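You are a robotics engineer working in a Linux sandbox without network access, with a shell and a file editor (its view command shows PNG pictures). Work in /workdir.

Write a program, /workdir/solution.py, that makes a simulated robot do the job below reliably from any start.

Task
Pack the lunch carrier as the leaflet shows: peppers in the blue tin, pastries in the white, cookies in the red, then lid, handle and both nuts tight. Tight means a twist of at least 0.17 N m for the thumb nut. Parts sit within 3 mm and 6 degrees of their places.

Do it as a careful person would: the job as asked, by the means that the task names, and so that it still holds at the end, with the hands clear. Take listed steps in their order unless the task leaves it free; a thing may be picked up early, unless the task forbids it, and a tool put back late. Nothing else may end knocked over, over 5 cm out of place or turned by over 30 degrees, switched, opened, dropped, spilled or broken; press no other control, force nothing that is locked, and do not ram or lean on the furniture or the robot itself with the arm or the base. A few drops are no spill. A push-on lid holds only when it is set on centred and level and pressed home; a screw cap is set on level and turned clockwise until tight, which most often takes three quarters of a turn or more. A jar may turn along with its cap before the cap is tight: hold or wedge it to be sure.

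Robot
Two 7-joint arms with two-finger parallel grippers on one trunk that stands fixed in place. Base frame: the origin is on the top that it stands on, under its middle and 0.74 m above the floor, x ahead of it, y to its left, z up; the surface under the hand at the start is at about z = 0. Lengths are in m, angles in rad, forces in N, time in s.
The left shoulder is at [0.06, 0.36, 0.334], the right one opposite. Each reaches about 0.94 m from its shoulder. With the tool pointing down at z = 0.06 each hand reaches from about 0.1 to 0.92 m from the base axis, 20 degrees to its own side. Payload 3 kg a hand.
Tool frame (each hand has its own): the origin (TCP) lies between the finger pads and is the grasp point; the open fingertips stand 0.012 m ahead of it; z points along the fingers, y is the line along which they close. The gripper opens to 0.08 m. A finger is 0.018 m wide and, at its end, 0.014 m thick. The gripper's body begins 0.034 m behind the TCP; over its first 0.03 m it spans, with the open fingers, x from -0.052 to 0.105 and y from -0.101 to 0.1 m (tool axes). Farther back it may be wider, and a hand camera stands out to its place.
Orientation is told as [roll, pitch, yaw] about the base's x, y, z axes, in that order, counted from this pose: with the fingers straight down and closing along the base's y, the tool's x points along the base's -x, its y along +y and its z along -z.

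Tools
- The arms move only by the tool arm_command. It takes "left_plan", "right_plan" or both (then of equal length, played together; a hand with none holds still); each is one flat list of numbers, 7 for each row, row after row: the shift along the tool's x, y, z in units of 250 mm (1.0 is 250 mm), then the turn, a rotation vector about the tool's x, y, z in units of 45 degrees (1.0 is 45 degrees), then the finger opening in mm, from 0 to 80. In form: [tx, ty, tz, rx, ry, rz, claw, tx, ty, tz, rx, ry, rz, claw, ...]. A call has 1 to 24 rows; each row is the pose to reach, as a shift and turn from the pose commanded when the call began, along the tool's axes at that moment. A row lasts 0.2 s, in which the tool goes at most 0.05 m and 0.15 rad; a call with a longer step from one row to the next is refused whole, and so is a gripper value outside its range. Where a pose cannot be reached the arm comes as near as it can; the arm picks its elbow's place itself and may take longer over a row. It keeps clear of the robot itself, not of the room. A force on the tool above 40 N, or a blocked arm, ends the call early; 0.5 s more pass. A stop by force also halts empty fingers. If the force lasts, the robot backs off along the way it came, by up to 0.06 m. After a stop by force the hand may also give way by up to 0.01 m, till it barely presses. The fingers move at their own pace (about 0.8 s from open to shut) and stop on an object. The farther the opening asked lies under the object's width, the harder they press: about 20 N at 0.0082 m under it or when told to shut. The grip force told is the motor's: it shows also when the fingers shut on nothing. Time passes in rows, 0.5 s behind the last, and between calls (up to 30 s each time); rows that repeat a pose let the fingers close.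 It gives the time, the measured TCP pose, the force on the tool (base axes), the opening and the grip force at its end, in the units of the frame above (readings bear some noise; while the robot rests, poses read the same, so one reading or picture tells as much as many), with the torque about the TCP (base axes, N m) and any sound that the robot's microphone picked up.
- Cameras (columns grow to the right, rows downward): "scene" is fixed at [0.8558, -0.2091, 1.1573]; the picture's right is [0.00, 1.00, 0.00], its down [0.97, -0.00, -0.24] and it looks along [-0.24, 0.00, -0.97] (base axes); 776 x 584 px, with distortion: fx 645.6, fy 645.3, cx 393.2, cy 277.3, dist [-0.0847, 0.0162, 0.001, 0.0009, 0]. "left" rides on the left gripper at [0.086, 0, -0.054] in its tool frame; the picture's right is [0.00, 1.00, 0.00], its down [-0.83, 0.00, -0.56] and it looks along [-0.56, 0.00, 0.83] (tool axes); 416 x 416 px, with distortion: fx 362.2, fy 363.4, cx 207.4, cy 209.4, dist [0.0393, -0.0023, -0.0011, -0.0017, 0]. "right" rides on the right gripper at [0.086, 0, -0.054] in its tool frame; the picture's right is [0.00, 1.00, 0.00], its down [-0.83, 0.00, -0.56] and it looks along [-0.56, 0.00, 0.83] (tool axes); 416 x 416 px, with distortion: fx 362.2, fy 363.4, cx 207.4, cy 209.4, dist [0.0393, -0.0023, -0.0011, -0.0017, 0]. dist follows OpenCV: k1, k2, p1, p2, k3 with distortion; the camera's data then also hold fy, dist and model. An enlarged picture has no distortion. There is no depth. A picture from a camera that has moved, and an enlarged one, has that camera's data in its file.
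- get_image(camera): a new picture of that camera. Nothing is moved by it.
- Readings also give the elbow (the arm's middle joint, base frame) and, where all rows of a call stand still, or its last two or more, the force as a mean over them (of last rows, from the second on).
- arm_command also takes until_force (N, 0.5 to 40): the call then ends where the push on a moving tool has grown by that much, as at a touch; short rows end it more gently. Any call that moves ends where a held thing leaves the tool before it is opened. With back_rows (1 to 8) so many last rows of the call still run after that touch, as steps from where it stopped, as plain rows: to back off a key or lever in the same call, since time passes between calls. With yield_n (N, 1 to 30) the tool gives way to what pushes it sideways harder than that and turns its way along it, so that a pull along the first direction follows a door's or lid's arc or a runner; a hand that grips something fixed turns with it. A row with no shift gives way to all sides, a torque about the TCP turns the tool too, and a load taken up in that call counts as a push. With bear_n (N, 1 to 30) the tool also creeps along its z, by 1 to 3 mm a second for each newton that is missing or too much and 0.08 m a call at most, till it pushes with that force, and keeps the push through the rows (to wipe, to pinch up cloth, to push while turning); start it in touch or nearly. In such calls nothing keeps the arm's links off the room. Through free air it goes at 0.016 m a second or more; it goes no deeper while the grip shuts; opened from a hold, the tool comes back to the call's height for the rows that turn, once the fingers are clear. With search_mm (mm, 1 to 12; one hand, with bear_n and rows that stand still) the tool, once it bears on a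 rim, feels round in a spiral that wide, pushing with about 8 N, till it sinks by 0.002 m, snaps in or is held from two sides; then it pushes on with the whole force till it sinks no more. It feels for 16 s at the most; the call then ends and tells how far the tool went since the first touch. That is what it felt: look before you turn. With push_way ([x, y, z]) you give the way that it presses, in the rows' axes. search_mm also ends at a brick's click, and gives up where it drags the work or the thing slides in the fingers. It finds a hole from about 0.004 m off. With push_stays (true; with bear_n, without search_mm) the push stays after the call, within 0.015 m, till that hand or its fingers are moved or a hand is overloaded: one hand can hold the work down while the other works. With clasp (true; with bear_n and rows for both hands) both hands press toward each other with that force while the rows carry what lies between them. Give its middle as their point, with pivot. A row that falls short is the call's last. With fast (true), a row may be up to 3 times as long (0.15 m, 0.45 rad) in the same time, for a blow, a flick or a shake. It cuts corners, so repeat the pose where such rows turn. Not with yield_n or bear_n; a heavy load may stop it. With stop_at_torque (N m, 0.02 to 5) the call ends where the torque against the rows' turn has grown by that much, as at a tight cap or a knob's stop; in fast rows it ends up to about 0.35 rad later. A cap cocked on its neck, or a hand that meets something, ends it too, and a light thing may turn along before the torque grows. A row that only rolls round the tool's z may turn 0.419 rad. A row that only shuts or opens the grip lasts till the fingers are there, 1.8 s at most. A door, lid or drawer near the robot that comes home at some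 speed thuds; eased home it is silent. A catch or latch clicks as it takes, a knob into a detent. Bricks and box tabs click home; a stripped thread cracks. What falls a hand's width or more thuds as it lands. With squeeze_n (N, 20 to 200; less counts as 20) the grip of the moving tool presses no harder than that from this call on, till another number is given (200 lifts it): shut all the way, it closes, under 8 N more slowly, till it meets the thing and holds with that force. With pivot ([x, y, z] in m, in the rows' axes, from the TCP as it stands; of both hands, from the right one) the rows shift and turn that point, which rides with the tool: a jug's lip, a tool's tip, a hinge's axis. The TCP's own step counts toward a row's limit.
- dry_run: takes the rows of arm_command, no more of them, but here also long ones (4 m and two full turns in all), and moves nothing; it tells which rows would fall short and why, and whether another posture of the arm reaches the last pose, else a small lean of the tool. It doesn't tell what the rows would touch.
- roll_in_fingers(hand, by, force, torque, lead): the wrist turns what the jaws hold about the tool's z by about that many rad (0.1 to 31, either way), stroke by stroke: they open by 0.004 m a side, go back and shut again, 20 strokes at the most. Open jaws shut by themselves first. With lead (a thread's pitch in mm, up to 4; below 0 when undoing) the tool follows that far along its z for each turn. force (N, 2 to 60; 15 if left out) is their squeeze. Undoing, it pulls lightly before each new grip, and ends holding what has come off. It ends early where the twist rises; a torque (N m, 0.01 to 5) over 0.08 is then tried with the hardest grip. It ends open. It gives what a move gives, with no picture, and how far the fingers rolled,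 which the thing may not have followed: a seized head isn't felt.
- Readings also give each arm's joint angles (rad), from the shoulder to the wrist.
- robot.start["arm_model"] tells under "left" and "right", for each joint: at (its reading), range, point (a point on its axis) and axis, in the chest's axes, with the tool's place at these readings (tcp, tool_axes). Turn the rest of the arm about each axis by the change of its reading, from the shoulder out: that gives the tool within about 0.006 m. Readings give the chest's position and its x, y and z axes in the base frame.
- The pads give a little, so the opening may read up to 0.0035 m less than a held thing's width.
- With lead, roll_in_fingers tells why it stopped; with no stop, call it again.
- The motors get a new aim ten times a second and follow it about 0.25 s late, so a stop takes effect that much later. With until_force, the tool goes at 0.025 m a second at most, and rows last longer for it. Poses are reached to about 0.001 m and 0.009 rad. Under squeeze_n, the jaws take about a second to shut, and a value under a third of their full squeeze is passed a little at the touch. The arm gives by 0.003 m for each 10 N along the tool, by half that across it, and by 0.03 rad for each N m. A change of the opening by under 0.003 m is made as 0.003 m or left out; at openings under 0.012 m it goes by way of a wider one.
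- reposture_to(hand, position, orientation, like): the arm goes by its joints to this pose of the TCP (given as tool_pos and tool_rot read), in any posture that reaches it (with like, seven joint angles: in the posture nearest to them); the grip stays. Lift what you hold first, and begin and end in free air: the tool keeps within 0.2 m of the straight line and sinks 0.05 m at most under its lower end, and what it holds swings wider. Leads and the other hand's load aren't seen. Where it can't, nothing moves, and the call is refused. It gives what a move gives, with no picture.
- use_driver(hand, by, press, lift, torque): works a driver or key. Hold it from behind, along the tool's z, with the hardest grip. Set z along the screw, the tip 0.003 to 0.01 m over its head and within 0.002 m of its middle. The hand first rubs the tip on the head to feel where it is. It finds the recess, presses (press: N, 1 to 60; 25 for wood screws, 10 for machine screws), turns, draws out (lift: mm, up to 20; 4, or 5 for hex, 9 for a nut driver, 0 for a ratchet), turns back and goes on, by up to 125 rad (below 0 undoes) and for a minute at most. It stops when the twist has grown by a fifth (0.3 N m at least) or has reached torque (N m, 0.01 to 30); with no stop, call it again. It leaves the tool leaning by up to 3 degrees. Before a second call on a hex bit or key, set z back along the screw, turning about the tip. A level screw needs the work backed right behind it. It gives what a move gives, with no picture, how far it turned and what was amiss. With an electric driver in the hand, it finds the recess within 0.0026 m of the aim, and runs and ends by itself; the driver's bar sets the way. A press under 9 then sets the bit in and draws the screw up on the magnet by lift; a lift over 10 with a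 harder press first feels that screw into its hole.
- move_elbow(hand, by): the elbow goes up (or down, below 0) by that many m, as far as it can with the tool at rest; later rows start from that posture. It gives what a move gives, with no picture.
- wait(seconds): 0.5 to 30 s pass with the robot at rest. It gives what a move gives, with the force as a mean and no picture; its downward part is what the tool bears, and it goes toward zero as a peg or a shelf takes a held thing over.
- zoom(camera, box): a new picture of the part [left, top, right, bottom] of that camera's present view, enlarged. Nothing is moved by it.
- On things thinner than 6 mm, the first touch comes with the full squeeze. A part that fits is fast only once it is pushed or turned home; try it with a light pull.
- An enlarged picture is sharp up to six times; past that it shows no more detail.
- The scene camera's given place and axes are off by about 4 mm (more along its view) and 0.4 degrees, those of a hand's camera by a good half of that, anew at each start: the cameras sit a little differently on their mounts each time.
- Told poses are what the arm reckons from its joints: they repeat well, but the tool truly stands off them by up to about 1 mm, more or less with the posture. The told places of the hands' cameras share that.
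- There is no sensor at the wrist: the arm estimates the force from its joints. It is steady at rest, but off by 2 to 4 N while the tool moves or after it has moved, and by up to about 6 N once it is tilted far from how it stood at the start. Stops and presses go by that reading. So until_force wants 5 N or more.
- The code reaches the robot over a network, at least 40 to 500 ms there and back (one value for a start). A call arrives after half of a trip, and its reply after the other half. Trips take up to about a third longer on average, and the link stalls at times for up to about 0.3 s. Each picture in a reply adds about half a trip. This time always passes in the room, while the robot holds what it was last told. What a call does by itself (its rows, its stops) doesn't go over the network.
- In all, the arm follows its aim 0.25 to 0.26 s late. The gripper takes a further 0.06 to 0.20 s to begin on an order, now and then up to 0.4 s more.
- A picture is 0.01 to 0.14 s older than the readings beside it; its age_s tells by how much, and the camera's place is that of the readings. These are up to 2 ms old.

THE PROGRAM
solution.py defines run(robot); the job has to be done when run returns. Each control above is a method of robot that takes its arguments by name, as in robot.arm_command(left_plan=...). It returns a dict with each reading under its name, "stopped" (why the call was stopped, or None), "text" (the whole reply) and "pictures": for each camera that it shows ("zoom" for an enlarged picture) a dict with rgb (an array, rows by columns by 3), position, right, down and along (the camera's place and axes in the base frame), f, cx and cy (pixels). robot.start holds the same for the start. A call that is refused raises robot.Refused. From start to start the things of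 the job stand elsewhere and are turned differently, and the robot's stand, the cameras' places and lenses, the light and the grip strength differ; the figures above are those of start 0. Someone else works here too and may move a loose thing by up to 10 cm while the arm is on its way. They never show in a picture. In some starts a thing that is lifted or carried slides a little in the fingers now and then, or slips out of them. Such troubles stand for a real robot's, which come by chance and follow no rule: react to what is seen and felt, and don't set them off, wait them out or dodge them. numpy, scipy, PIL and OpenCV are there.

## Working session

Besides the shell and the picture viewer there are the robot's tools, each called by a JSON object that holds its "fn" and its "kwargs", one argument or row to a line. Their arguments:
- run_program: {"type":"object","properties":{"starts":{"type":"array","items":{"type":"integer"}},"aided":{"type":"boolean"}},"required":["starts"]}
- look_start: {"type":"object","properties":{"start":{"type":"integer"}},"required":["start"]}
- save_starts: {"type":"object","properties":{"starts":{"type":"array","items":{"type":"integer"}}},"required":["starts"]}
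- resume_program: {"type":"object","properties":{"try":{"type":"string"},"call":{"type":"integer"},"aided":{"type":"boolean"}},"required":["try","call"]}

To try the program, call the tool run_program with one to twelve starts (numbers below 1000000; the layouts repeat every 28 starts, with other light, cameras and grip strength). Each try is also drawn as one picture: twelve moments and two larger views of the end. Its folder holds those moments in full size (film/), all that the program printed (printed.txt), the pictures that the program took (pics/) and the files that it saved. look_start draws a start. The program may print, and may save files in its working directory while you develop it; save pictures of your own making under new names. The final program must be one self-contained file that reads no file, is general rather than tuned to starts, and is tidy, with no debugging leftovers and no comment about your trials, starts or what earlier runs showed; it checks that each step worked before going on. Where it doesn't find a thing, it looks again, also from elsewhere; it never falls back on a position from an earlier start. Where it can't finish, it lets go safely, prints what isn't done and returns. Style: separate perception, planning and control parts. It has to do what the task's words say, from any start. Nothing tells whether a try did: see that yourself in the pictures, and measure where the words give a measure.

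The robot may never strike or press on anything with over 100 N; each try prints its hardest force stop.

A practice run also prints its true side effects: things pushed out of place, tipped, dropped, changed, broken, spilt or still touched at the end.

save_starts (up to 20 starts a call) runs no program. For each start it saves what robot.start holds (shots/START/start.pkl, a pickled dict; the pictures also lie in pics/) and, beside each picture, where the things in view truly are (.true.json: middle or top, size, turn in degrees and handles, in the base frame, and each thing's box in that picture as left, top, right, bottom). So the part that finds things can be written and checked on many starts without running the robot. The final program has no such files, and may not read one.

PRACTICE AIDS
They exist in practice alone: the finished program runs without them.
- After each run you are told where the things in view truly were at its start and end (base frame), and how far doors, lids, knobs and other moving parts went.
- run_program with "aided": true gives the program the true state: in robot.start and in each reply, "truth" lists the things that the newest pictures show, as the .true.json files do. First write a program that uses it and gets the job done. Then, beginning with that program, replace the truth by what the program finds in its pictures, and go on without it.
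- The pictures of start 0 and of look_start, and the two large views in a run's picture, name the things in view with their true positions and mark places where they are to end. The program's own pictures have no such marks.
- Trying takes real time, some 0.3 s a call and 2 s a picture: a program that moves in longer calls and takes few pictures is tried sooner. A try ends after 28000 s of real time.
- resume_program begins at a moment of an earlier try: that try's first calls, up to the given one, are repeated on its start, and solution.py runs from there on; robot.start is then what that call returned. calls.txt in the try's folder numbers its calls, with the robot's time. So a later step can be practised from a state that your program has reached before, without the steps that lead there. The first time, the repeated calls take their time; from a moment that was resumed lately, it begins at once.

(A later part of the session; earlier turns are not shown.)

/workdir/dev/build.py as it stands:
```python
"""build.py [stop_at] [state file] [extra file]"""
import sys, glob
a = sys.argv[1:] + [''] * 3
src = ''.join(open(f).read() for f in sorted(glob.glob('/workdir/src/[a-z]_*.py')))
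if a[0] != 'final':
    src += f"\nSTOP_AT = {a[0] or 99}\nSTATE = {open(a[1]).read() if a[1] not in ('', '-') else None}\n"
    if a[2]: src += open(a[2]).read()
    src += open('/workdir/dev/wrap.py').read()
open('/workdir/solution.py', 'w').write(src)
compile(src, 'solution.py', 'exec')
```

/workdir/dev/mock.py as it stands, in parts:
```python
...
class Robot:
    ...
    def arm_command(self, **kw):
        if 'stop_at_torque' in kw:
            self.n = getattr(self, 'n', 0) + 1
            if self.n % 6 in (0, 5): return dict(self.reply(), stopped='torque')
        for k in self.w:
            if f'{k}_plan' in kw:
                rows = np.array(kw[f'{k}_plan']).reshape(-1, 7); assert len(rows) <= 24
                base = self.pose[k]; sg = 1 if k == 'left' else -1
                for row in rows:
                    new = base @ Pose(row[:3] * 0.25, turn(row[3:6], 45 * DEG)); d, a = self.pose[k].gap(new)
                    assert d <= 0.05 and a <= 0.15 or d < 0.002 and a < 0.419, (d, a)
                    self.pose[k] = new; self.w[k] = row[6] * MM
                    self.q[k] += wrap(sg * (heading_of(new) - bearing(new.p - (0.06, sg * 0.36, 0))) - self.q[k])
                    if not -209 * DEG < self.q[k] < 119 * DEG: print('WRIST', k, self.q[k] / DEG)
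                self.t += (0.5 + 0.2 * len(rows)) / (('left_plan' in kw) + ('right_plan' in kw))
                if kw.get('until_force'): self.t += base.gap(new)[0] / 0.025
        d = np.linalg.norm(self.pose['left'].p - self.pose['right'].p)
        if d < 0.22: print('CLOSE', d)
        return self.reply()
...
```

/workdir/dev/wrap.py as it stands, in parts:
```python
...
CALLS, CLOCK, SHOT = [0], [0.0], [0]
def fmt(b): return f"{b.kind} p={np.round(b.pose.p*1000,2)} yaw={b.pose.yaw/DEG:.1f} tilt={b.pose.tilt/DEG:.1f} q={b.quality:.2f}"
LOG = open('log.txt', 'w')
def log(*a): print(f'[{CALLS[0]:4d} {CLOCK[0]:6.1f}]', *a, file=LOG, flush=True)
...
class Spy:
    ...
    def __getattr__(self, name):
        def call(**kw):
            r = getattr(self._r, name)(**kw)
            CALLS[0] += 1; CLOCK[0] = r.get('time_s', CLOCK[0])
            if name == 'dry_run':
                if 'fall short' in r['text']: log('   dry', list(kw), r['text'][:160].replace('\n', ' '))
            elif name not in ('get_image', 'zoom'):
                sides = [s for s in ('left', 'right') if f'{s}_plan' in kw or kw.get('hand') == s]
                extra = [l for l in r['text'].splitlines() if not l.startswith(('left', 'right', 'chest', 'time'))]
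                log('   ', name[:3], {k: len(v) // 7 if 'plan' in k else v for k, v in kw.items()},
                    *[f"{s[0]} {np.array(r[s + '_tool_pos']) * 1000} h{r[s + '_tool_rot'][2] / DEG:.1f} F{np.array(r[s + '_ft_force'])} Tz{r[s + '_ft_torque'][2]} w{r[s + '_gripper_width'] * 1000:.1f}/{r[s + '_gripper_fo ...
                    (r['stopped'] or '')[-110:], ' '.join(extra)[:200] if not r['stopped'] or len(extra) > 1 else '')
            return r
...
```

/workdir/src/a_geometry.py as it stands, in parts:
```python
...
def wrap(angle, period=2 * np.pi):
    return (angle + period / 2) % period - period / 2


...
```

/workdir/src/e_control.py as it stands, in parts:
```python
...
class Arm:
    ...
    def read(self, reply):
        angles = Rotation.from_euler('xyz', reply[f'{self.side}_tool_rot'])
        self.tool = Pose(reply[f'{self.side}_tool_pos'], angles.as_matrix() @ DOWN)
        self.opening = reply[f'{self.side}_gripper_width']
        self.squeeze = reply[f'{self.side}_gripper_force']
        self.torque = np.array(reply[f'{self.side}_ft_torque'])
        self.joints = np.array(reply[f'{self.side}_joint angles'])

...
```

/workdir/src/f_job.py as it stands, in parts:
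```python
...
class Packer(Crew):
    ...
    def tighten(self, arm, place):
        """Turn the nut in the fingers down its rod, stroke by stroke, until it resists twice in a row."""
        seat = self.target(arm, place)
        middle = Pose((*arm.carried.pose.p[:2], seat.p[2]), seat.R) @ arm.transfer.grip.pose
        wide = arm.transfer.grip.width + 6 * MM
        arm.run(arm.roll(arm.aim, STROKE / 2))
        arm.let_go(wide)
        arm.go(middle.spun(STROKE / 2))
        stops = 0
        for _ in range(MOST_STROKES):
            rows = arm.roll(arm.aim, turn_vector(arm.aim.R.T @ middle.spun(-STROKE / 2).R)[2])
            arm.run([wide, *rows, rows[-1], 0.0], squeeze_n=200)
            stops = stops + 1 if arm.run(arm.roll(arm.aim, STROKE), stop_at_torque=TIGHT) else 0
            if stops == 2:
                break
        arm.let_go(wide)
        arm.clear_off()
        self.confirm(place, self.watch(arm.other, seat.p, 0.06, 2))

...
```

```bash
cd /workdir && python3 - <<'E'
f='dev/wrap.py'; s=open(f).read()
s=s.replace("""            if name == 'dry_run':
""","""            if name in ('get_image', 'zoom') and r.get('truth'):
                print(CALLS[0], kw.get('camera'), repr([(t['name'], t.get('centre'), t.get('yaw'), t.get('tilt'), t.get('foot_top_z'), {k: v for k, v in t.items() if k not in ('name', 'centre', 'yaw', 'tilt', 'foot_top_z', 'size', 'box')}) for t in r['truth']]), file=TRUTH, flush=True)
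            if name == 'dry_run':
""")
s=s.replace("LOG = open('log.txt', 'w')","LOG, TRUTH = open('log.txt', 'w'), open('truth.txt', 'w')")
open(f,'w').write(s)
E
python3 dev/build.py 99
```

```text
(no output)
```

{"fn": "run_program", "kwargs": {
  "starts": [26,20,0,10],
  "aided": true
}}

```text
start 26: the program ran to its end; ended at 929 s after 538 calls; force stops 0; side effects: none; picture: runs/018_start26/film.png
truly, at the start (base frame, m): carrier frame middle [0.46, -0.168, 0.082], turned 91.0 degrees; blue food tin middle [0.636, -0.333, 0.036], turned -124.0 degrees; white food tin middle [0.639, -0.544, 0.03], turned 142.0 degrees; red food tin middle [0.438, -0.39, 0.026], turned 92.0 degrees; stuffed pepper middle [0.648, -0.042, 0.029], turned -59.0 degrees; stuffed pepper middle [0.63, 0.058, 0.029], turned 90.0 degrees; stuffed pepper middle [0.591, 0.189, 0.029], turned -33.0 degrees; stuffed pepper middle [0.599, 0.257, 0.029], turned 25.0 degrees; coiled pastry middle [0.555, -0.015, 0.019], turned 90.0 degrees; coiled pastry middle [0.555, 0.075, 0.019], turned 90.0 degrees; syrup cookie middle [0.478, -0.02, 0.019], turned 90.0 degrees; syrup cookie middle [0.478, 0.058, 0.019], turned 90.0 degrees; syrup cookie middle [0.478, 0.136, 0.019], turned 90.0 degrees; syrup cookie middle [0.444, 0.289, 0.011], turned 97.0 degrees; carrier lid middle [0.431, -0.605, 0.021], turned 45.0 degrees; carrier handle middle [0.408, 0.06, 0.03], turned 90.0 degrees
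truly, at the end (base frame, m): carrier frame middle [0.46, -0.17, 0.082], turned 89.0 degrees; blue food tin middle [0.46, -0.171, 0.032], turned -91.0 degrees; white food tin middle [0.461, -0.171, 0.076], turned -91.0 degrees; red food tin middle [0.461, -0.171, 0.11], turned 89.0 degrees; carrier lid middle [0.461, -0.171, 0.135], turned 104.0 degrees; carrier handle middle [0.46, -0.173, 0.171], turned 89.0 degrees; thumb nut middle [0.46, -0.241, 0.166], turned -46.0 degrees; thumb nut middle [0.459, -0.24, 0.154], turned -121.0 degrees; tin board middle [0.517, -0.48, 0.004], turned 92.0 degrees
While packing a white tin: the white tin is not in the fingers.
While packing a red tin: the red tin does not sit in its place.
While packing a nut: the nut does not sit in its place.
While packing a nut: the fingers met something on their way down to the nut.
While packing a nut: the nut does not sit in its place.
While packing a nut: the nut does not sit in its place.
Not packed: nut, nut
[538 929] end

start 20: the program ran to its end; ended at 932 s after 505 calls; force stops 0; side effects: hw lunch nut1 is still touched; picture: runs/018_start20/film.png
truly, at the start (base frame, m): carrier frame middle [0.464, -0.197, 0.082], turned 88.0 degrees; blue food tin middle [0.619, -0.339, 0.036], turned -104.0 degrees; white food tin middle [0.576, -0.588, 0.03], turned 93.0 degrees; red food tin middle [0.384, -0.392, 0.026], turned 33.0 degrees; stuffed pepper middle [0.637, -0.069, 0.029], turned 119.0 degrees; stuffed pepper middle [0.633, 0.048, 0.029], turned 87.0 degrees; stuffed pepper middle [0.564, 0.218, 0.029], turned 67.0 degrees; stuffed pepper middle [0.645, 0.237, 0.029], turned -72.0 degrees; coiled pastry middle [0.554, -0.021, 0.019],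 turned 87.0 degrees; coiled pastry middle [0.639, 0.143, 0.019], turned 73.0 degrees; syrup cookie middle [0.474, -0.006, 0.019], turned -161.0 degrees; syrup cookie middle [0.481, 0.056, 0.019], turned 87.0 degrees; syrup cookie middle [0.524, 0.137, 0.019], turned 84.0 degrees; syrup cookie middle [0.489, 0.212, 0.019], turned 87.0 degrees; carrier lid middle [0.389, -0.605, 0.021], turned -44.0 degrees; carrier handle middle [0.411, 0.062, 0.03], turned 87.0 degrees
truly, at the end (base frame, m): carrier frame middle [0.471, -0.262, 0.105], turned 87.0 degrees; blue food tin middle [0.469, -0.279, 0.058], turned -94.0 degrees; white food tin middle [0.47, -0.263, 0.099], turned 87.0 degrees; red food tin middle [0.472, -0.252, 0.131], turned 87.0 degrees; carrier lid middle [0.474, -0.243, 0.154], turned -46.0 degrees; carrier handle middle [0.475, -0.232, 0.188], turned 87.0 degrees; thumb nut middle [0.554, 0.288, 0.006], turned 23.0 degrees; thumb nut middle [0.47, -0.303, 0.197], turned -76.0 degrees; tin board middle [0.496, -0.5, 0.004], turned 93.0 degrees
While packing a red tin: the red tin does not sit in its place.
While packing a nut: the nut is not in the fingers.
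While packing a nut: the nut does not sit in its place.
While packing a nut: the nut is not where it was seen.
While packing a nut: the carrier is not where it was seen.
Giving up: a hand did not get to its goal.
Not packed: nut, nut
[505 932] end

start 0: the program ran to its end; ended at 510 s after 239 calls; force stops 0; side effects: none; picture: runs/018_start0/film.png
truly, at the start (base frame, m): carrier frame middle [0.47, -0.183, 0.082], turned 16.0 degrees; blue food tin middle [0.604, -0.414, 0.036], turned 4.0 degrees; white food tin middle [0.617, -0.621, 0.03], turned 69.0 degrees; red food tin middle [0.377, -0.409, 0.026], turned 169.0 degrees; stuffed pepper middle [0.638, -0.098, 0.019], turned 173.0 degrees; stuffed pepper middle [0.564, -0.059, 0.029], turned 96.0 degrees; stuffed pepper middle [0.562, 0.189, 0.029], turned -83.0 degrees; stuffed pepper middle [0.544, 0.296, 0.019], turned 3.0 degrees; coiled pastry middle [0.565, 0.056, 0.019], turned 19.0 degrees; coiled pastry middle [0.397, 0.249, 0.019], turned -128.0 degrees; syrup cookie middle [0.48, -0.044, 0.019], turned 160.0 degrees; syrup cookie middle [0.479, 0.059, 0.019], turned 91.0 degrees; syrup cookie middle [0.494, 0.151, 0.019], turned 100.0 degrees; syrup cookie middle [0.477, 0.257, 0.019], turned -14.0 degrees; carrier lid middle [0.398, -0.55, 0.021], turned -179.0 degrees; carrier handle middle [0.409, 0.06, 0.03], turned 91.0 degrees
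truly, at the end (base frame, m): carrier frame middle [0.473, -0.182, 0.082], turned 13.0 degrees; blue food tin middle [0.472, -0.182, 0.032], turned 12.0 degrees; white food tin middle [0.617, -0.621, 0.03], turned 69.0 degrees; red food tin middle [0.377, -0.409, 0.026], turned 169.0 degrees; stuffed pepper middle [0.445, -0.164, 0.031], turned 41.0 degrees; stuffed pepper middle [0.491, -0.155, 0.031], turned 94.0 degrees; stuffed pepper middle [0.455, -0.208, 0.031], turned -176.0 degrees; stuffed pepper middle [0.546, 0.296, 0.019], turned 3.0 degrees; coiled pastry middle [0.565, 0.056, 0.019], turned 19.0 degrees; coiled pastry middle [0.397, 0.249, 0.019], turned -128.0 degrees; syrup cookie middle [0.48, -0.044, 0.019], turned 160.0 degrees; syrup cookie middle [0.479, 0.059, 0.019], turned 91.0 degrees; syrup cookie middle [0.494, 0.151, 0.019], turned 100.0 degrees; syrup cookie middle [0.477, 0.257, 0.019], turned -14.0 degrees; carrier lid middle [0.398, -0.55, 0.021], turned -179.0 degrees; carrier handle middle [0.409, 0.06, 0.03], turned 91.0 degrees
While packing a pepper: a move was stopped: stopped in row 4 (left hand): the arm was blocked (hand on something outside); the commanded pose is now the measured one.
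While packing a pepper: a move was stopped: stopped in row 4 (left hand): the arm was blocked (hand on something outside); the commanded pose is now the measured one.
While packing a pepper: a move was stopped: stopped in row 4 (left hand): the arm was blocked (hand on something outside); the commanded pose is now the measured one.
While packing a pepper: a move was stopped: stopped in row 3 (left hand): the arm was blocked (hand on something outside); the commanded pose is now the measured one.
Not packed: pepper, white tin, pastry, pastry, red tin, cookie, cookie, cookie, cookie, lid, handle, nut, nut
[239 510] end

start 10: the program ran to its end; ended at 798 s after 426 calls; force stops 0; side effects: none; picture: runs/018_start10/film.png
truly, at the start (base frame, m): carrier frame middle [0.47, -0.08, 0.082], turned 90.0 degrees; blue food tin middle [0.636, -0.246, 0.036], turned 45.0 degrees; white food tin middle [0.611, -0.514, 0.03], turned -33.0 degrees; red food tin middle [0.403, -0.296, 0.026], turned -14.0 degrees; stuffed pepper middle [0.662, 0.053, 0.029], turned -100.0 degrees; stuffed pepper middle [0.651, 0.162, 0.029], turned -125.0 degrees; stuffed pepper middle [0.639, 0.327, 0.029], turned -42.0 degrees; stuffed pepper middle [0.535, 0.308, 0.029], turned 1.0 degrees; coiled pastry middle [0.555, 0.085, 0.019], turned 90.0 degrees; coiled pastry middle [0.554, 0.196, 0.019], turned 159.0 degrees; syrup cookie middle [0.478, 0.08, 0.019], turned 90.0 degrees; syrup cookie middle [0.478, 0.158, 0.019], turned 90.0 degrees; syrup cookie middle [0.46, 0.222, 0.019], turned -154.0 degrees; syrup cookie middle [0.503, 0.387, 0.011], turned -82.0 degrees; carrier lid middle [0.411, -0.463, 0.021], turned 113.0 degrees; carrier handle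 middle [0.385, 0.136, 0.03], turned 108.0 degrees
truly, at the end (base frame, m): carrier frame middle [0.47, -0.08, 0.082], turned 90.0 degrees; blue food tin middle [0.47, -0.081, 0.032], turned 90.0 degrees; white food tin middle [0.471, -0.08, 0.076], turned -90.0 degrees; red food tin middle [0.469, -0.081, 0.11], turned 90.0 degrees; carrier lid middle [0.47, -0.081, 0.135], turned 158.0 degrees; carrier handle middle [0.47, -0.08, 0.17], turned 90.0 degrees; thumb nut middle [0.568, 0.168, 0.02], turned -15.0 degrees; thumb nut middle [0.415, 0.375, 0.01], turned -128.0 degrees; tin board middle [0.52, -0.375, 0.004], turned 90.0 degrees; teal t-shirt middle [0.184, -0.561, 0.031], its own corners (two of the hem, then the upper outer ends) [[0.15, -0.533, 0.002], [0.208, -0.544, 0.001], [0.27, -0.529, 0.001], [0.136, -0.598, 0.001]], the middle of its top edge [0.241, -0.576, 0.022], 20% lying open
While packing a handle: the handle does not sit in its place.
While packing a nut: a hand did not get to its goal.
While packing a nut: the nut is not in the fingers.
While packing a nut: a hand did not get to its goal.
While packing a nut: a hand did not get to its goal.
Not packed: nut, nut
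[426 798] end
```

```bash
cd /workdir && grep -nE "=====|MISHAP|confirm ->|gauge ->|recover|FAILED" runs/018_start26/log.txt | cut -c1-200
```

```text
37:[  23   43.3] ===== 1 blue tin (0, 0, 4.5)
54:[  35   77.8] gauge -> load in tool [ 0.49 54.18 54.81] nominal [ 0.  55.8 51. ] rot [ 1.33 -0.21 -4.28] cpu 1.7
63:[  43   93.8] confirm -> rel [-1.05  0.64  4.5 ] want (0, 0, 4.5) error 1.2 mm 0.0 deg cpu 1.6
65:[  43   93.8] ===== 2 pepper (22.5, 22.5, 3.0)
82:[  55  110.0] gauge -> load in tool [-0.57 -0.19 34.34] nominal [-1.38  0.   33.55] rot [-0.91  0.41 -0.29] cpu 1.0
88:[  59  121.9] confirm -> rel [21.94 21.64  3.  ] want (22.5, 22.5, 3.0) error 1.0 mm 0.0 deg cpu 0.6
90:[  59  121.9] ===== 3 pepper (-22.5, -22.5, 3.0)
106:[  70  137.5] gauge -> load in tool [-0.99 -0.05 33.87] nominal [-1.38  0.   33.55] rot [0.28 1.47 0.31] cpu 1.1
112:[  74  148.7] confirm -> rel [-21.83 -21.88   3.  ] want (-22.5, -22.5, 3.0) error 0.9 mm 0.0 deg cpu 0.6
114:[  74  148.7] ===== 4 pepper (-22.5, 22.5, 3.0)
131:[  86  166.1] gauge -> load in tool [ 1.33 -0.5  32.71] nominal [ 1.38  0.   33.55] rot [ 0.8   0.04 -0.31] cpu 1.2
137:[  90  178.1] confirm -> rel [-23.31  23.74   3.  ] want (-22.5, 22.5, 3.0) error 1.5 mm 0.0 deg cpu 0.6
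139:[  90  178.1] ===== 5 pepper (22.5, -22.5, 3.0)
155:[ 101  192.2] gauge -> load in tool [-1.65 -0.38 33.85] nominal [-1.38  0.   33.55] rot [0.67 0.98 0.23] cpu 1.2
161:[ 105  203.5] confirm -> rel [ 23.4  -22.04   3.  ] want (22.5, -22.5, 3.0) error 1.0 mm 0.0 deg cpu 0.6
163:[ 105  203.5] ===== 6 white tin (0, 0, 55.5)
183:[ 120  222.0] MISHAP in gauge the white tin is not in the fingers
184:[ 120  222.0] recover white tin
229:[ 143  269.5] gauge -> load in tool [-0.44 54.15 40.31] nominal [ 0.  55.8 39. ] rot [ 1.38 -0.42 -1.94] cpu 2.0
238:[ 151  283.4] confirm -> rel [-1.33 -0.22 55.5 ] want (0, 0, 55.5) error 1.4 mm 0.1 deg cpu 2.4
240:[ 151  283.4] ===== 7 pastry (27.5, 0, 3.0)
257:[ 163  299.9] gauge -> load in tool [ 1.01 -0.44 22.8 ] nominal [ 4.77  0.   21.62] rot [-0.67 -4.63 -0.05] cpu 1.2
263:[ 167  309.4] confirm -> rel [26.53 -2.06  3.  ] want (27.5, 0, 3.0) error 2.3 mm 0.0 deg cpu 0.7
265:[ 167  309.4] ===== 8 pastry (-27.5, 0, 3.0)
283:[ 180  328.9] gauge -> load in tool [ 0.54  0.2  23.27] nominal [ 4.77  0.   21.62] rot [-2.24 -8.1  -0.71] cpu 1.2
289:[ 184  337.7] confirm -> rel [-28.54   1.3    3.  ] want (-27.5, 0, 3.0) error 1.7 mm 0.0 deg cpu 0.7
291:[ 184  337.7] ===== 9 red tin (0, 0, 94.5)
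308:[ 196  351.9] gauge -> load in tool [ 0.07 54.03 33.03] nominal [ 0.  55.8 31. ] rot [ 1.93 -0.34 -0.09] cpu 1.6
317:[ 204  364.1] MISHAP in confirm the red tin does not sit in its place
318:[ 204  364.1] recover red tin
351:[ 226  394.5] confirm -> rel [ 0.36  0.76 94.5 ] want (0, 0, 94.5) error 0.8 mm 0.1 deg cpu 1.9
353:[ 226  394.5] ===== 10 cookie (22.5, 22.5, 3.0)
370:[ 238  410.0] gauge -> load in tool [ 7.05 -0.4  15.43] nominal [ 4.24  0.   17.04] rot [-0.31  3.32  0.26] cpu 1.4
376:[ 242  417.5] confirm -> rel [21.08 21.15  3.  ] want (22.5, 22.5, 3.0) error 2.0 mm 0.0 deg cpu 0.7
378:[ 242  417.5] ===== 11 cookie (-22.5, -22.5, 3.0)
394:[ 253  429.6] gauge -> load in tool [-3.2  -0.12 15.22] nominal [-4.24  0.   17.04] rot [0.03 3.28 0.3 ] cpu 1.3
400:[ 257  436.9] confirm -> rel [-24.37 -23.75   3.  ] want (-22.5, -22.5, 3.0) error 2.2 mm 0.0 deg cpu 0.6
402:[ 257  436.9] ===== 12 cookie (-22.5, 22.5, 3.0)
419:[ 269  451.9] gauge -> load in tool [ 5.09  0.13 15.98] nominal [ 4.24  0.   17.04] rot [0.31 3.22 0.04] cpu 1.3
425:[ 273  458.9] confirm -> rel [-21.69  21.72   3.  ] want (-22.5, 22.5, 3.0) error 1.1 mm 0.0 deg cpu 0.8
427:[ 273  458.9] ===== 13 cookie (22.5, -22.5, 3.0)
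443:[ 284  474.9] gauge -> load in tool [ 4.93 -0.27 14.57] nominal [ 4.24  0.   17.04] rot [-0.17  3.06 -0.1 ] cpu 1.4
449:[ 288  483.0] confirm -> rel [ 21.39 -21.6    3.  ] want (22.5, -22.5, 3.0) error 1.4 mm 0.0 deg cpu 0.8
451:[ 288  483.0] ===== 14 lid (0, 0, 30.5)
469:[ 301  501.2] gauge -> load in tool [-0.23 -0.04 24.01] nominal [ 0.  0. 27.] rot [-0.33  1.73  0.03] cpu 1.8
478:[ 309  512.0] confirm -> rel [-0.1   0.28 30.5 ] want (0, 0, 30.5) error 0.3 mm 0.0 deg cpu 1.5
480:[ 309  512.0] ===== 15 handle (0, 0, 151.0)
498:[ 322  529.5] gauge -> load in tool [ 0.63  8.04 34.89] nominal [ 0.    7.53 35.41] rot [-1.63  0.17  0.16] cpu 2.8
507:[ 330  540.4] confirm -> rel [ -0.6    0.13 151.  ] want (0, 0, 151.0) error 0.6 mm 0.2 deg cpu 3.8
509:[ 330  540.4] ===== 16 nut (-70.0, 0, 154.8)
527:[ 344  561.6] gauge -> load in tool [ 0.04 -0.65 15.01] nominal [ 0.   0.  15.5] rot [ 0.01 -1.05 -0.29] cpu 1.9
600:[ 415  715.9] MISHAP in confirm the nut does not sit in its place
601:[ 415  715.9] recover nut
642:[ 432  756.9] MISHAP in pick the fingers met something on their way down to the nut
643:[ 432  756.9] recover nut
687:[ 455  788.6] gauge -> load in tool [-0.37 -0.7  15.42] nominal [ 0.   0.  15.5] rot [ 0.06 -0.78 -0.13] cpu 2.5
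693:[ 461  797.2] gauge -> load in tool [-0.28 -0.9  14.92] nominal [ 0.   0.  15.5] rot [ 0.23 -1.   -0.12] cpu 1.9
710:[ 476  817.5] MISHAP in confirm the nut does not sit in its place
711:[ 476  817.5] recover nut
743:[ 498  846.3] MISHAP in confirm the nut does not sit in its place
761:[ 512  877.7] gauge -> load in tool [-0.13 -0.66 15.39] nominal [ 0.   0.  15.5] rot [-0.12 -1.52 -0.1 ] cpu 1.9
788:[ 537  922.3] MISHAP in confirm the nut does not sit in its place
789:[ 537  922.3] FAILED nut
```

View /workdir/runs/018_start26/film.png

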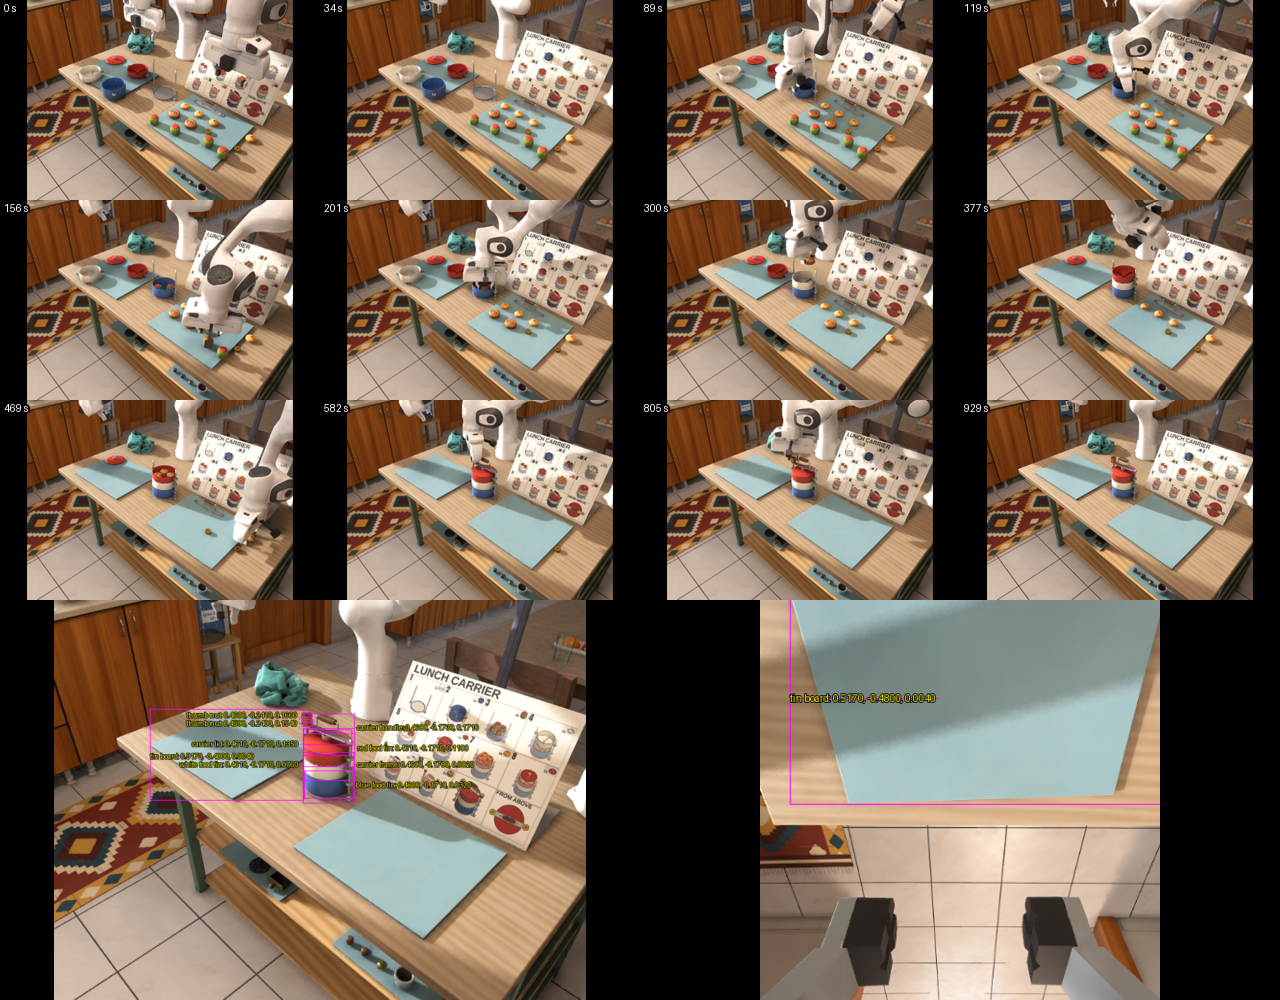

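```bash
cd /workdir && sed -n '500,604p' runs/018_start26/log.txt | cut -c1-260 | awk 'NR<45 || NR%4==0 || NR>90' | sed 's/left_plan/L/; s/right_plan/R/; s/stop_at_torque/T/'
```

```text
[ 324  533.9]  fit071 check_load | handle p=[ 459.47 -168.85  155.67] yaw=92.0 tilt=0.8 q=0.56 d=[ 0.24 -0.35  1.28] r=[-0.92  0.37  0.33] slips [[0.3, 0.1, -0.4]] paint 1.00 cpu 0.3
[ 325  535.3]     arm {'L': 1, 'until_force': 10} l [ 460.  -169.2  184. ] h-88.2 F[ 0.5 -0.5  2.5] Tz-0.07 w15.4/29.8  
[ 326  536.9]     arm {'L': 1} l [ 460.  -169.3  184. ] h-88.1 F[ 0.9 -1.4 -0.5] Tz-0.05 w28.3/0.0  
[ 327  537.7]     arm {'L': 1} l [ 460.  -168.6  220.1] h-88.1 F[-0.6  0.7  0.8] Tz-0.02 w28.3/0.1  
[ 329  540.4]     arm {'R': 9} r [ 327.1 -395.4  363. ] h60.0 F[0.  0.  0.5] Tz0.06 w38.8/0.1  
[ 330  540.4] confirm handle 
[ 330  540.4]  fit072 confirm | handle p=[ 459.25 -168.38  148.1 ] yaw=91.7 tilt=0.2 q=0.71 d=[-0.18 -0.62 -2.9 ] r=[-0.07  0.22  0.19] | frame p=[ 459.37 -167.78   -0.  ] yaw=91.5 tilt=0.0 q=0.70 d=[-0.12 -0.03  0.  ] r=[ 0.   -0.    0.01] slips [[0.1, 0.2, -
[ 330  540.4] confirm -> rel [ -0.6    0.13 151.  ] want (0, 0, 151.0) error 0.6 mm 0.2 deg cpu 3.8
[ 330  540.4] packed handle
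[ 330  540.4] ===== 16 nut (-70.0, 0, 154.8)
[ 330  540.4] stack nut
[ 330  540.4] fetch nut
[ 330  540.4] choose nut   
[ 331  547.0]     arm {'R': 9} r [ 479.4 -501.1  354.1] h-0.1 F[-0.5  0.8 -0.4] Tz-0.16 w38.8/0.0  
[ 333  547.0] choose -> left pick [535.14 150.7   23.5 ] h-0 lean 0 release [ 461.25 -237.75  170.3 ] h-88 lean 0 gripcost 0.0 cpu 0.3
[ 333  547.0] pick nut 
[ 334  550.5]     arm {'L': 13} l [535.4 150.6  67.1] h-0.2 F[-0.5 -1.5  1. ] Tz-0.22 w37.4/0.0  
[ 335  550.5]  fit073 pick | nut p=[536.27 149.88   8.  ] yaw=0.0 tilt=0.0 q=0.80 d=[ 1.12 -0.81  0.  ] r=[-0. -0.  0.] slips [[0.0, 0.0, -0.7]] 
[ 336  553.1]     arm {'L': 3, 'until_force': 6.0} l [536.7 149.4  23.1] h-0.3 F[-1.5 -1.3  0.6] Tz-0.04 w37.4/0.1  
[ 337  554.3]     arm {'L': 1, 'squeeze_n': 200} l [536.6 149.5  23.1] h-0.3 F[-1.4 -1.3  0.8] Tz-0.03 w24.1/30.4  
[ 338  555.3]     arm {'L': 2} l [536.4 149.4  48.4] h-0.3 F[-0.2  0.9 -1.5] Tz-0.28 w24.1/29.7  
[ 339  555.3]  fit074 check_load | nut p=[537.   149.33  33.52] yaw=-0.0 tilt=0.8 q=0.78 d=[ 0.86 -0.08  0.22] r=[ 0.07 -0.88 -0.  ] slips [[-0.2, 0.4, -0.0]] paint 0.66 cpu 0.1
[ 339  555.3] pick -> True cpu 0.3
[ 340  558.8]     arm {'L': 13, 'R': 13} l [ 462.3 -237.7  194.6] h-88.6 F[-0.6 -0.7  1. ] Tz-0.14 w24.1/29.4 r [ 327.7 -395.6  363.7] h59.9 F[ 0.2 -0.7 -0.9] Tz-0.21 w38.8/0.1  
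[ 343  561.6]     arm {'R': 9} r [ 591.  -395.2  364. ] h120.0 F[-1.  -0.4 -0.6] Tz-0.17 w38.8/0.1  
[ 344  561.6] gauge left  frame
[ 344  561.6]  fit075 gauge | nut p=[ 461.7  -237.06  179.7 ] yaw=-88.2 tilt=0.3 q=0.87 d=[-0.57  0.69 -0.12] r=[-0.05 -0.03  0.  ] | frame p=[ 459.62 -168.5    -0.  ] yaw=91.6 tilt=0.0 q=0.66 d=[ 0.25 -0.72  0.  ] r=[0.   0.   0.08] slips [[0.4, 1.4, 0.2], [0
[ 344  561.6] gauge -> load in tool [ 0.04 -0.65 15.01] nominal [ 0.   0.  15.5] rot [ 0.01 -1.05 -0.29] cpu 1.9
[ 345  564.9]     arm {'L': 2, 'until_force': 6.0} l [ 462.3 -238.5  177.7] h-88.5 F[ 0.9 -1.4 -1.1] Tz-0.09 w24.1/29.6  
[ 346  564.9]  fit076 check_load | nut p=[ 461.66 -239.31  163.13] yaw=-88.2 tilt=0.1 q=0.89 d=[ 0.04 -1.08  0.43] r=[ 0.06 -0.14  0.  ] slips [[-0.1, 0.2, -0.1]] paint 1.00 cpu 0.1
[ 347  566.4]     arm {'L': 1, 'until_force': 10} l [ 462.1 -238.3  173.1] h-88.5 F[ 0.6 -1.   1.3] Tz-0.08 w24.1/30.4 l changed by as much as was asked; the commanded pose now lies on the row's line, as far along as the tool got 
[ 347  566.4] tighten left nut
[ 348  567.6]     arm {'L': 3} l [ 462.5 -238.6  172.9] h-143.8 F[-3.5 -0.1  1.5] Tz-0.22 w24.1/30.0  
[ 349  568.6]     arm {'L': 1} l [ 462.5 -238.6  172.9] h-143.8 F[-0.9  0.2  0.9] Tz-0.17 w31.2/0.0  
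[ 350  569.4]     arm {'L': 1} l [ 461.4 -239.4  170.5] h-143.3 F[-0.6  0.4  0.5] Tz-0.17 w31.2/0.0  
[ 351  572.4]     arm {'L': 8, 'squeeze_n': 200} l [ 462.5 -238.2  170.3] h-33.6 F[ 0.2  1.3 -0.7] Tz-0.19 w22.6/29.7  
[ 352  574.4]     arm {'L': 5, 'T': 0.3} l [ 461.8 -239.2  169.9] h-143.5 F[1.1 0.5 0.6] Tz-0.16 w22.6/30.2  
[ 353  577.2]     arm {'L': 8, 'squeeze_n': 200} l [ 461.6 -239.5  170.4] h-33.1 F[ 0.3  0.4 -0.2] Tz-0.14 w24.1/30.0  
[ 354  578.9]     arm {'L': 5, 'T': 0.3} l [ 461.5 -239.5  170. ] h-143.5 F[ 0.6 -0.8  0.2] Tz-0.03 w24.1/29.3  
[ 355  582.0]     arm {'L': 8, 'squeeze_n': 200} l [ 461.3 -239.3  169.9] h-33.2 F[-0.1  0.  -0.6] Tz-0.11 w22.6/30.1  
[ 356  583.8]     arm {'L': 5, 'T': 0.3} l [ 461.8 -239.2  169.5] h-143.6 F[ 0.8 -1.  -0.3] Tz-0.17 w22.6/30.0  
[ 357  586.6]     arm {'L': 8, 'squeeze_n': 200} l [ 461.7 -239.6  170.3] h-33.3 F[ 0.  -0.2  0.9] Tz-0.03 w24.1/30.0  
[ 358  588.2]     arm {'L': 5, 'T': 0.3} l [ 461.4 -239.5  169.9] h-143.4 F[ 0.5 -1.1  1. ] Tz-0.17 w24.1/29.8  
[ 359  591.2]     arm {'L': 8, 'squeeze_n': 200} l [ 461.9 -239.7  169.8] h-33.5 F[1.4 0.8 0.4] Tz-0.2 w22.6/29.6  
[ 363  600.6]     arm {'L': 8, 'squeeze_n': 200} l [ 461.2 -239.6  170.4] h-33.0 F[-1.5 -1.8  0.5] Tz-0.08 w22.6/30.2  
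[ 367  609.9]     arm {'L': 8, 'squeeze_n': 200} l [ 461.6 -239.6  169.9] h-33.1 F[-0.6 -0.3  0.9] Tz-0.07 w22.6/29.9  
[ 371  619.4]     arm {'L': 8, 'squeeze_n': 200} l [ 461.5 -239.5  170.5] h-33.1 F[ 0.  -1.2  1.2] Tz0.01 w22.6/29.9  
[ 375  628.6]     arm {'L': 8, 'squeeze_n': 200} l [ 461.7 -239.5  169.9] h-33.2 F[ 0.3 -0.9 -0.5] Tz-0.06 w22.6/29.5  
[ 379  637.6]     arm {'L': 8, 'squeeze_n': 200} l [ 461.8 -239.4  169.9] h-33.1 F[-1.  -1.2  1. ] Tz-0.16 w22.6/30.4  
[ 383  646.8]     arm {'L': 8, 'squeeze_n': 200} l [ 461.8 -239.7  170.5] h-33.1 F[-0.2  0.2 -1.5] Tz-0.1 w22.6/30.1  
[ 387  656.5]     arm {'L': 8, 'squeeze_n': 200} l [ 461.8 -239.8  170.6] h-33.2 F[-0.9 -0.6 -1.3] Tz-0.14 w22.2/30.3  
[ 391  666.0]     arm {'L': 8, 'squeeze_n': 200} l [ 461.7 -239.3  170.6] h-33.2 F[-0.9  0.   0.7] Tz-0.09 w22.2/30.3  
[ 395  675.0]     arm {'L': 8, 'squeeze_n': 200} l [ 461.7 -239.4  170.2] h-33.1 F[-1.   0.2  0.8] Tz-0.05 w22.2/29.8  
[ 399  684.4]     arm {'L': 8, 'squeeze_n': 200} l [ 461.3 -239.2  170.7] h-33.3 F[-1.4 -0.5 -0.3] Tz-0.12 w22.2/30.1  
[ 403  694.0]     arm {'L': 8, 'squeeze_n': 200} l [ 461.8 -239.5  169.8] h-33.4 F[-2.1  0.  -0.8] Tz-0.17 w22.2/30.0  
[ 406  700.5]     arm {'L': 5, 'T': 0.3} l [ 461.7 -239.3  170.2] h-143.4 F[-1.2  1.1  0.8] Tz-0.15 w23.8/29.3  
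[ 407  703.8]     arm {'L': 8, 'squeeze_n': 200} l [ 461.7 -239.3  170.1] h-33.1 F[-2.  -0.1  1.6] Tz-0.15 w22.2/29.7  
[ 408  706.1]     arm {'L': 5, 'T': 0.3} l [ 461.6 -239.4  169.5] h-143.1 F[-0.3 -3.  -1. ] Tz-0.17 w22.2/30.6  
[ 409  709.6]     arm {'L': 8, 'squeeze_n': 200} l [ 461.7 -239.3  171.3] h-33.5 F[-0.8  0.9  2.6] Tz-0.08 w23.8/29.8  
[ 410  711.2]     arm {'L': 5, 'T': 0.3} l [ 461.6 -239.3  170.8] h-143.6 F[0.9 0.8 3.1] Tz-0.1 w23.8/29.8  
[ 411  712.2]     arm {'L': 1} l [ 461.6 -239.1  169.5] h-143.6 F[-0.1  0.1  1.5] Tz-0.11 w30.8/0.1  
[ 412  713.2]     arm {'L': 2} l [ 461.3 -239.1  216.5] h-143.5 F[-0.5 -0.2 -0.4] Tz-0.23 w30.8/0.2  
[ 414  715.9]     arm {'R': 9} r [ 328.  -395.7  364. ] h59.6 F[-1.1  0.1 -0.9] Tz-0.2 w38.8/0.0  
[ 415  715.9] confirm nut 
[ 415  715.9]  fit077 confirm | nut p=[ 460.64 -238.75  148.56] yaw=91.6 tilt=0.7 q=0.85 d=[-0.95 -0.21 -6.24] r=[-0.68  0.03  0.  ] | frame p=[ 459.39 -168.76   -0.  ] yaw=91.0 tilt=0.0 q=0.67 d=[-0.23 -0.26  0.  ] r=[ 0.   0.  -0.6] slips [[0.5, 0.4, -0.2], 
[ 415  715.9] MISHAP in confirm the nut does not sit in its place
[ 415  715.9] recover nut
[ 415  715.9] survey
[ 416  723.0]     arm {'L': 20, 'R': 20} l [396.9 149.4 462.4] h0.2 F[-0.8 -0.2 -0.3] Tz-0.07 w30.8/0.1 r [ 307.7 -419.8  485.4] h0.0 F[ 0.2  0.2 -0.4] Tz-0.19 w38.8/0.0  
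[ 419  725.8]     arm {'L': 6, 'R': 6} l [559.5 249.9 357.6] h0.2 F[-1.2  0.1  0.6] Tz-0.02 w30.8/0.1 r [ 520.4 -279.4  426.9] h0.1 F[ 0.1 -0.3 -0.3] Tz-0.17 w38.8/0.1  
```

```bash
cd /workdir && cat > dev/truth.py <<'E'
import sys, re
d, pat = sys.argv[1], sys.argv[2]
lo, hi = (int(a) for a in (sys.argv[3:] + ['0', '99999'][len(sys.argv) - 3:]))
last = {}
for l in open(d + '/truth.txt'):
    n, cam, rest = l.split(' ', 2)
    if not lo <= int(n) <= hi: continue
    for t in eval(rest):
        if re.search(pat, t[0]):
            key = repr(t)
            if key not in last: print(n, cam, *t[:5], t[5] or ''); last[key] = 1
E
python3 dev/truth.py runs/018_start26 "nut|handle|lid|tin$" 0 420 | cut -c1-200
```

```text
2 left blue food tin [0.636, -0.333, 0.036] -124.0 0 [0.008, 0.064] 
2 left white food tin [0.639, -0.544, 0.03] 142.0 0 [0.008, 0.052] 
2 left red food tin [0.438, -0.39, 0.026] 92.0 0 [0.008, 0.044] 
2 left carrier lid [0.431, -0.605, 0.021] 45.0 0 [0.008, 0.034] 
2 left carrier handle [0.408, 0.06, 0.03] 90.0 0 [0.008, 0.052] 
31 right blue food tin [0.636, -0.333, 0.06] -124.0 1 [0.031, 0.089] 
33 left blue food tin [0.46, -0.169, 0.202] -85.0 1 [0.173, 0.231] 
37 right blue food tin [0.459, -0.169, 0.142] -89.0 0 [0.114, 0.171] 
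41 left blue food tin [0.459, -0.169, 0.032] -89.0 0 [0.004, 0.06] 
114 right white food tin [0.641, -0.54, 0.03] 142.0 0 [0.008, 0.052] 
139 right white food tin [0.639, -0.539, 0.054] 144.0 1 [0.031, 0.077] 
141 left white food tin [0.461, -0.166, 0.197] -87.0 1 [0.173, 0.221] 
145 right white food tin [0.46, -0.169, 0.149] -88.0 0 [0.127, 0.172] 
149 left white food tin [0.46, -0.169, 0.076] -89.0 0 [0.054, 0.098] 
192 right red food tin [0.439, -0.389, 0.049] 92.0 2 [0.03, 0.069] 
194 left red food tin [0.461, -0.168, 0.194] 91.0 2 [0.173, 0.215] 
198 right red food tin [0.459, -0.169, 0.153] 91.0 0 [0.135, 0.171] 
202 left red food tin [0.46, -0.168, 0.11] 91.0 0 [0.092, 0.128] 
297 right carrier lid [0.431, -0.605, 0.046] 45.0 0 [0.033, 0.059] 
299 left carrier lid [0.46, -0.168, 0.193] 106.0 0 [0.18, 0.206] 
301 left carrier lid [0.46, -0.169, 0.193] 106.0 0 [0.179, 0.206] 
303 right red food tin [0.46, -0.169, 0.11] 91.0 0 [0.092, 0.128] 
303 right carrier lid [0.46, -0.17, 0.138] 106.0 0 [0.125, 0.151] 
307 left carrier lid [0.46, -0.169, 0.135] 106.0 0 [0.122, 0.148] 
318 left carrier handle [0.407, 0.061, 0.055] 90.0 2 [0.033, 0.078] 
320 right carrier handle [0.461, -0.169, 0.198] 91.0 2 [0.173, 0.223] 
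322 right carrier handle [0.461, -0.169, 0.198] 91.0 2 [0.173, 0.224] 
324 left carrier handle [0.459, -0.169, 0.176] 92.0 0 [0.154, 0.198] 
328 right carrier handle [0.46, -0.169, 0.17] 92.0 0 [0.148, 0.192] 
413 right blue food tin [0.459, -0.17, 0.032] -89.0 0 [0.004, 0.06] 
413 right white food tin [0.461, -0.17, 0.076] -89.0 0 [0.054, 0.098] 
413 right red food tin [0.46, -0.17, 0.11] 91.0 0 [0.092, 0.128] 
413 right carrier lid [0.461, -0.17, 0.135] 106.0 0 [0.122, 0.148] 
413 right carrier handle [0.46, -0.172, 0.171] 91.0 5 [0.143, 0.199] 
```

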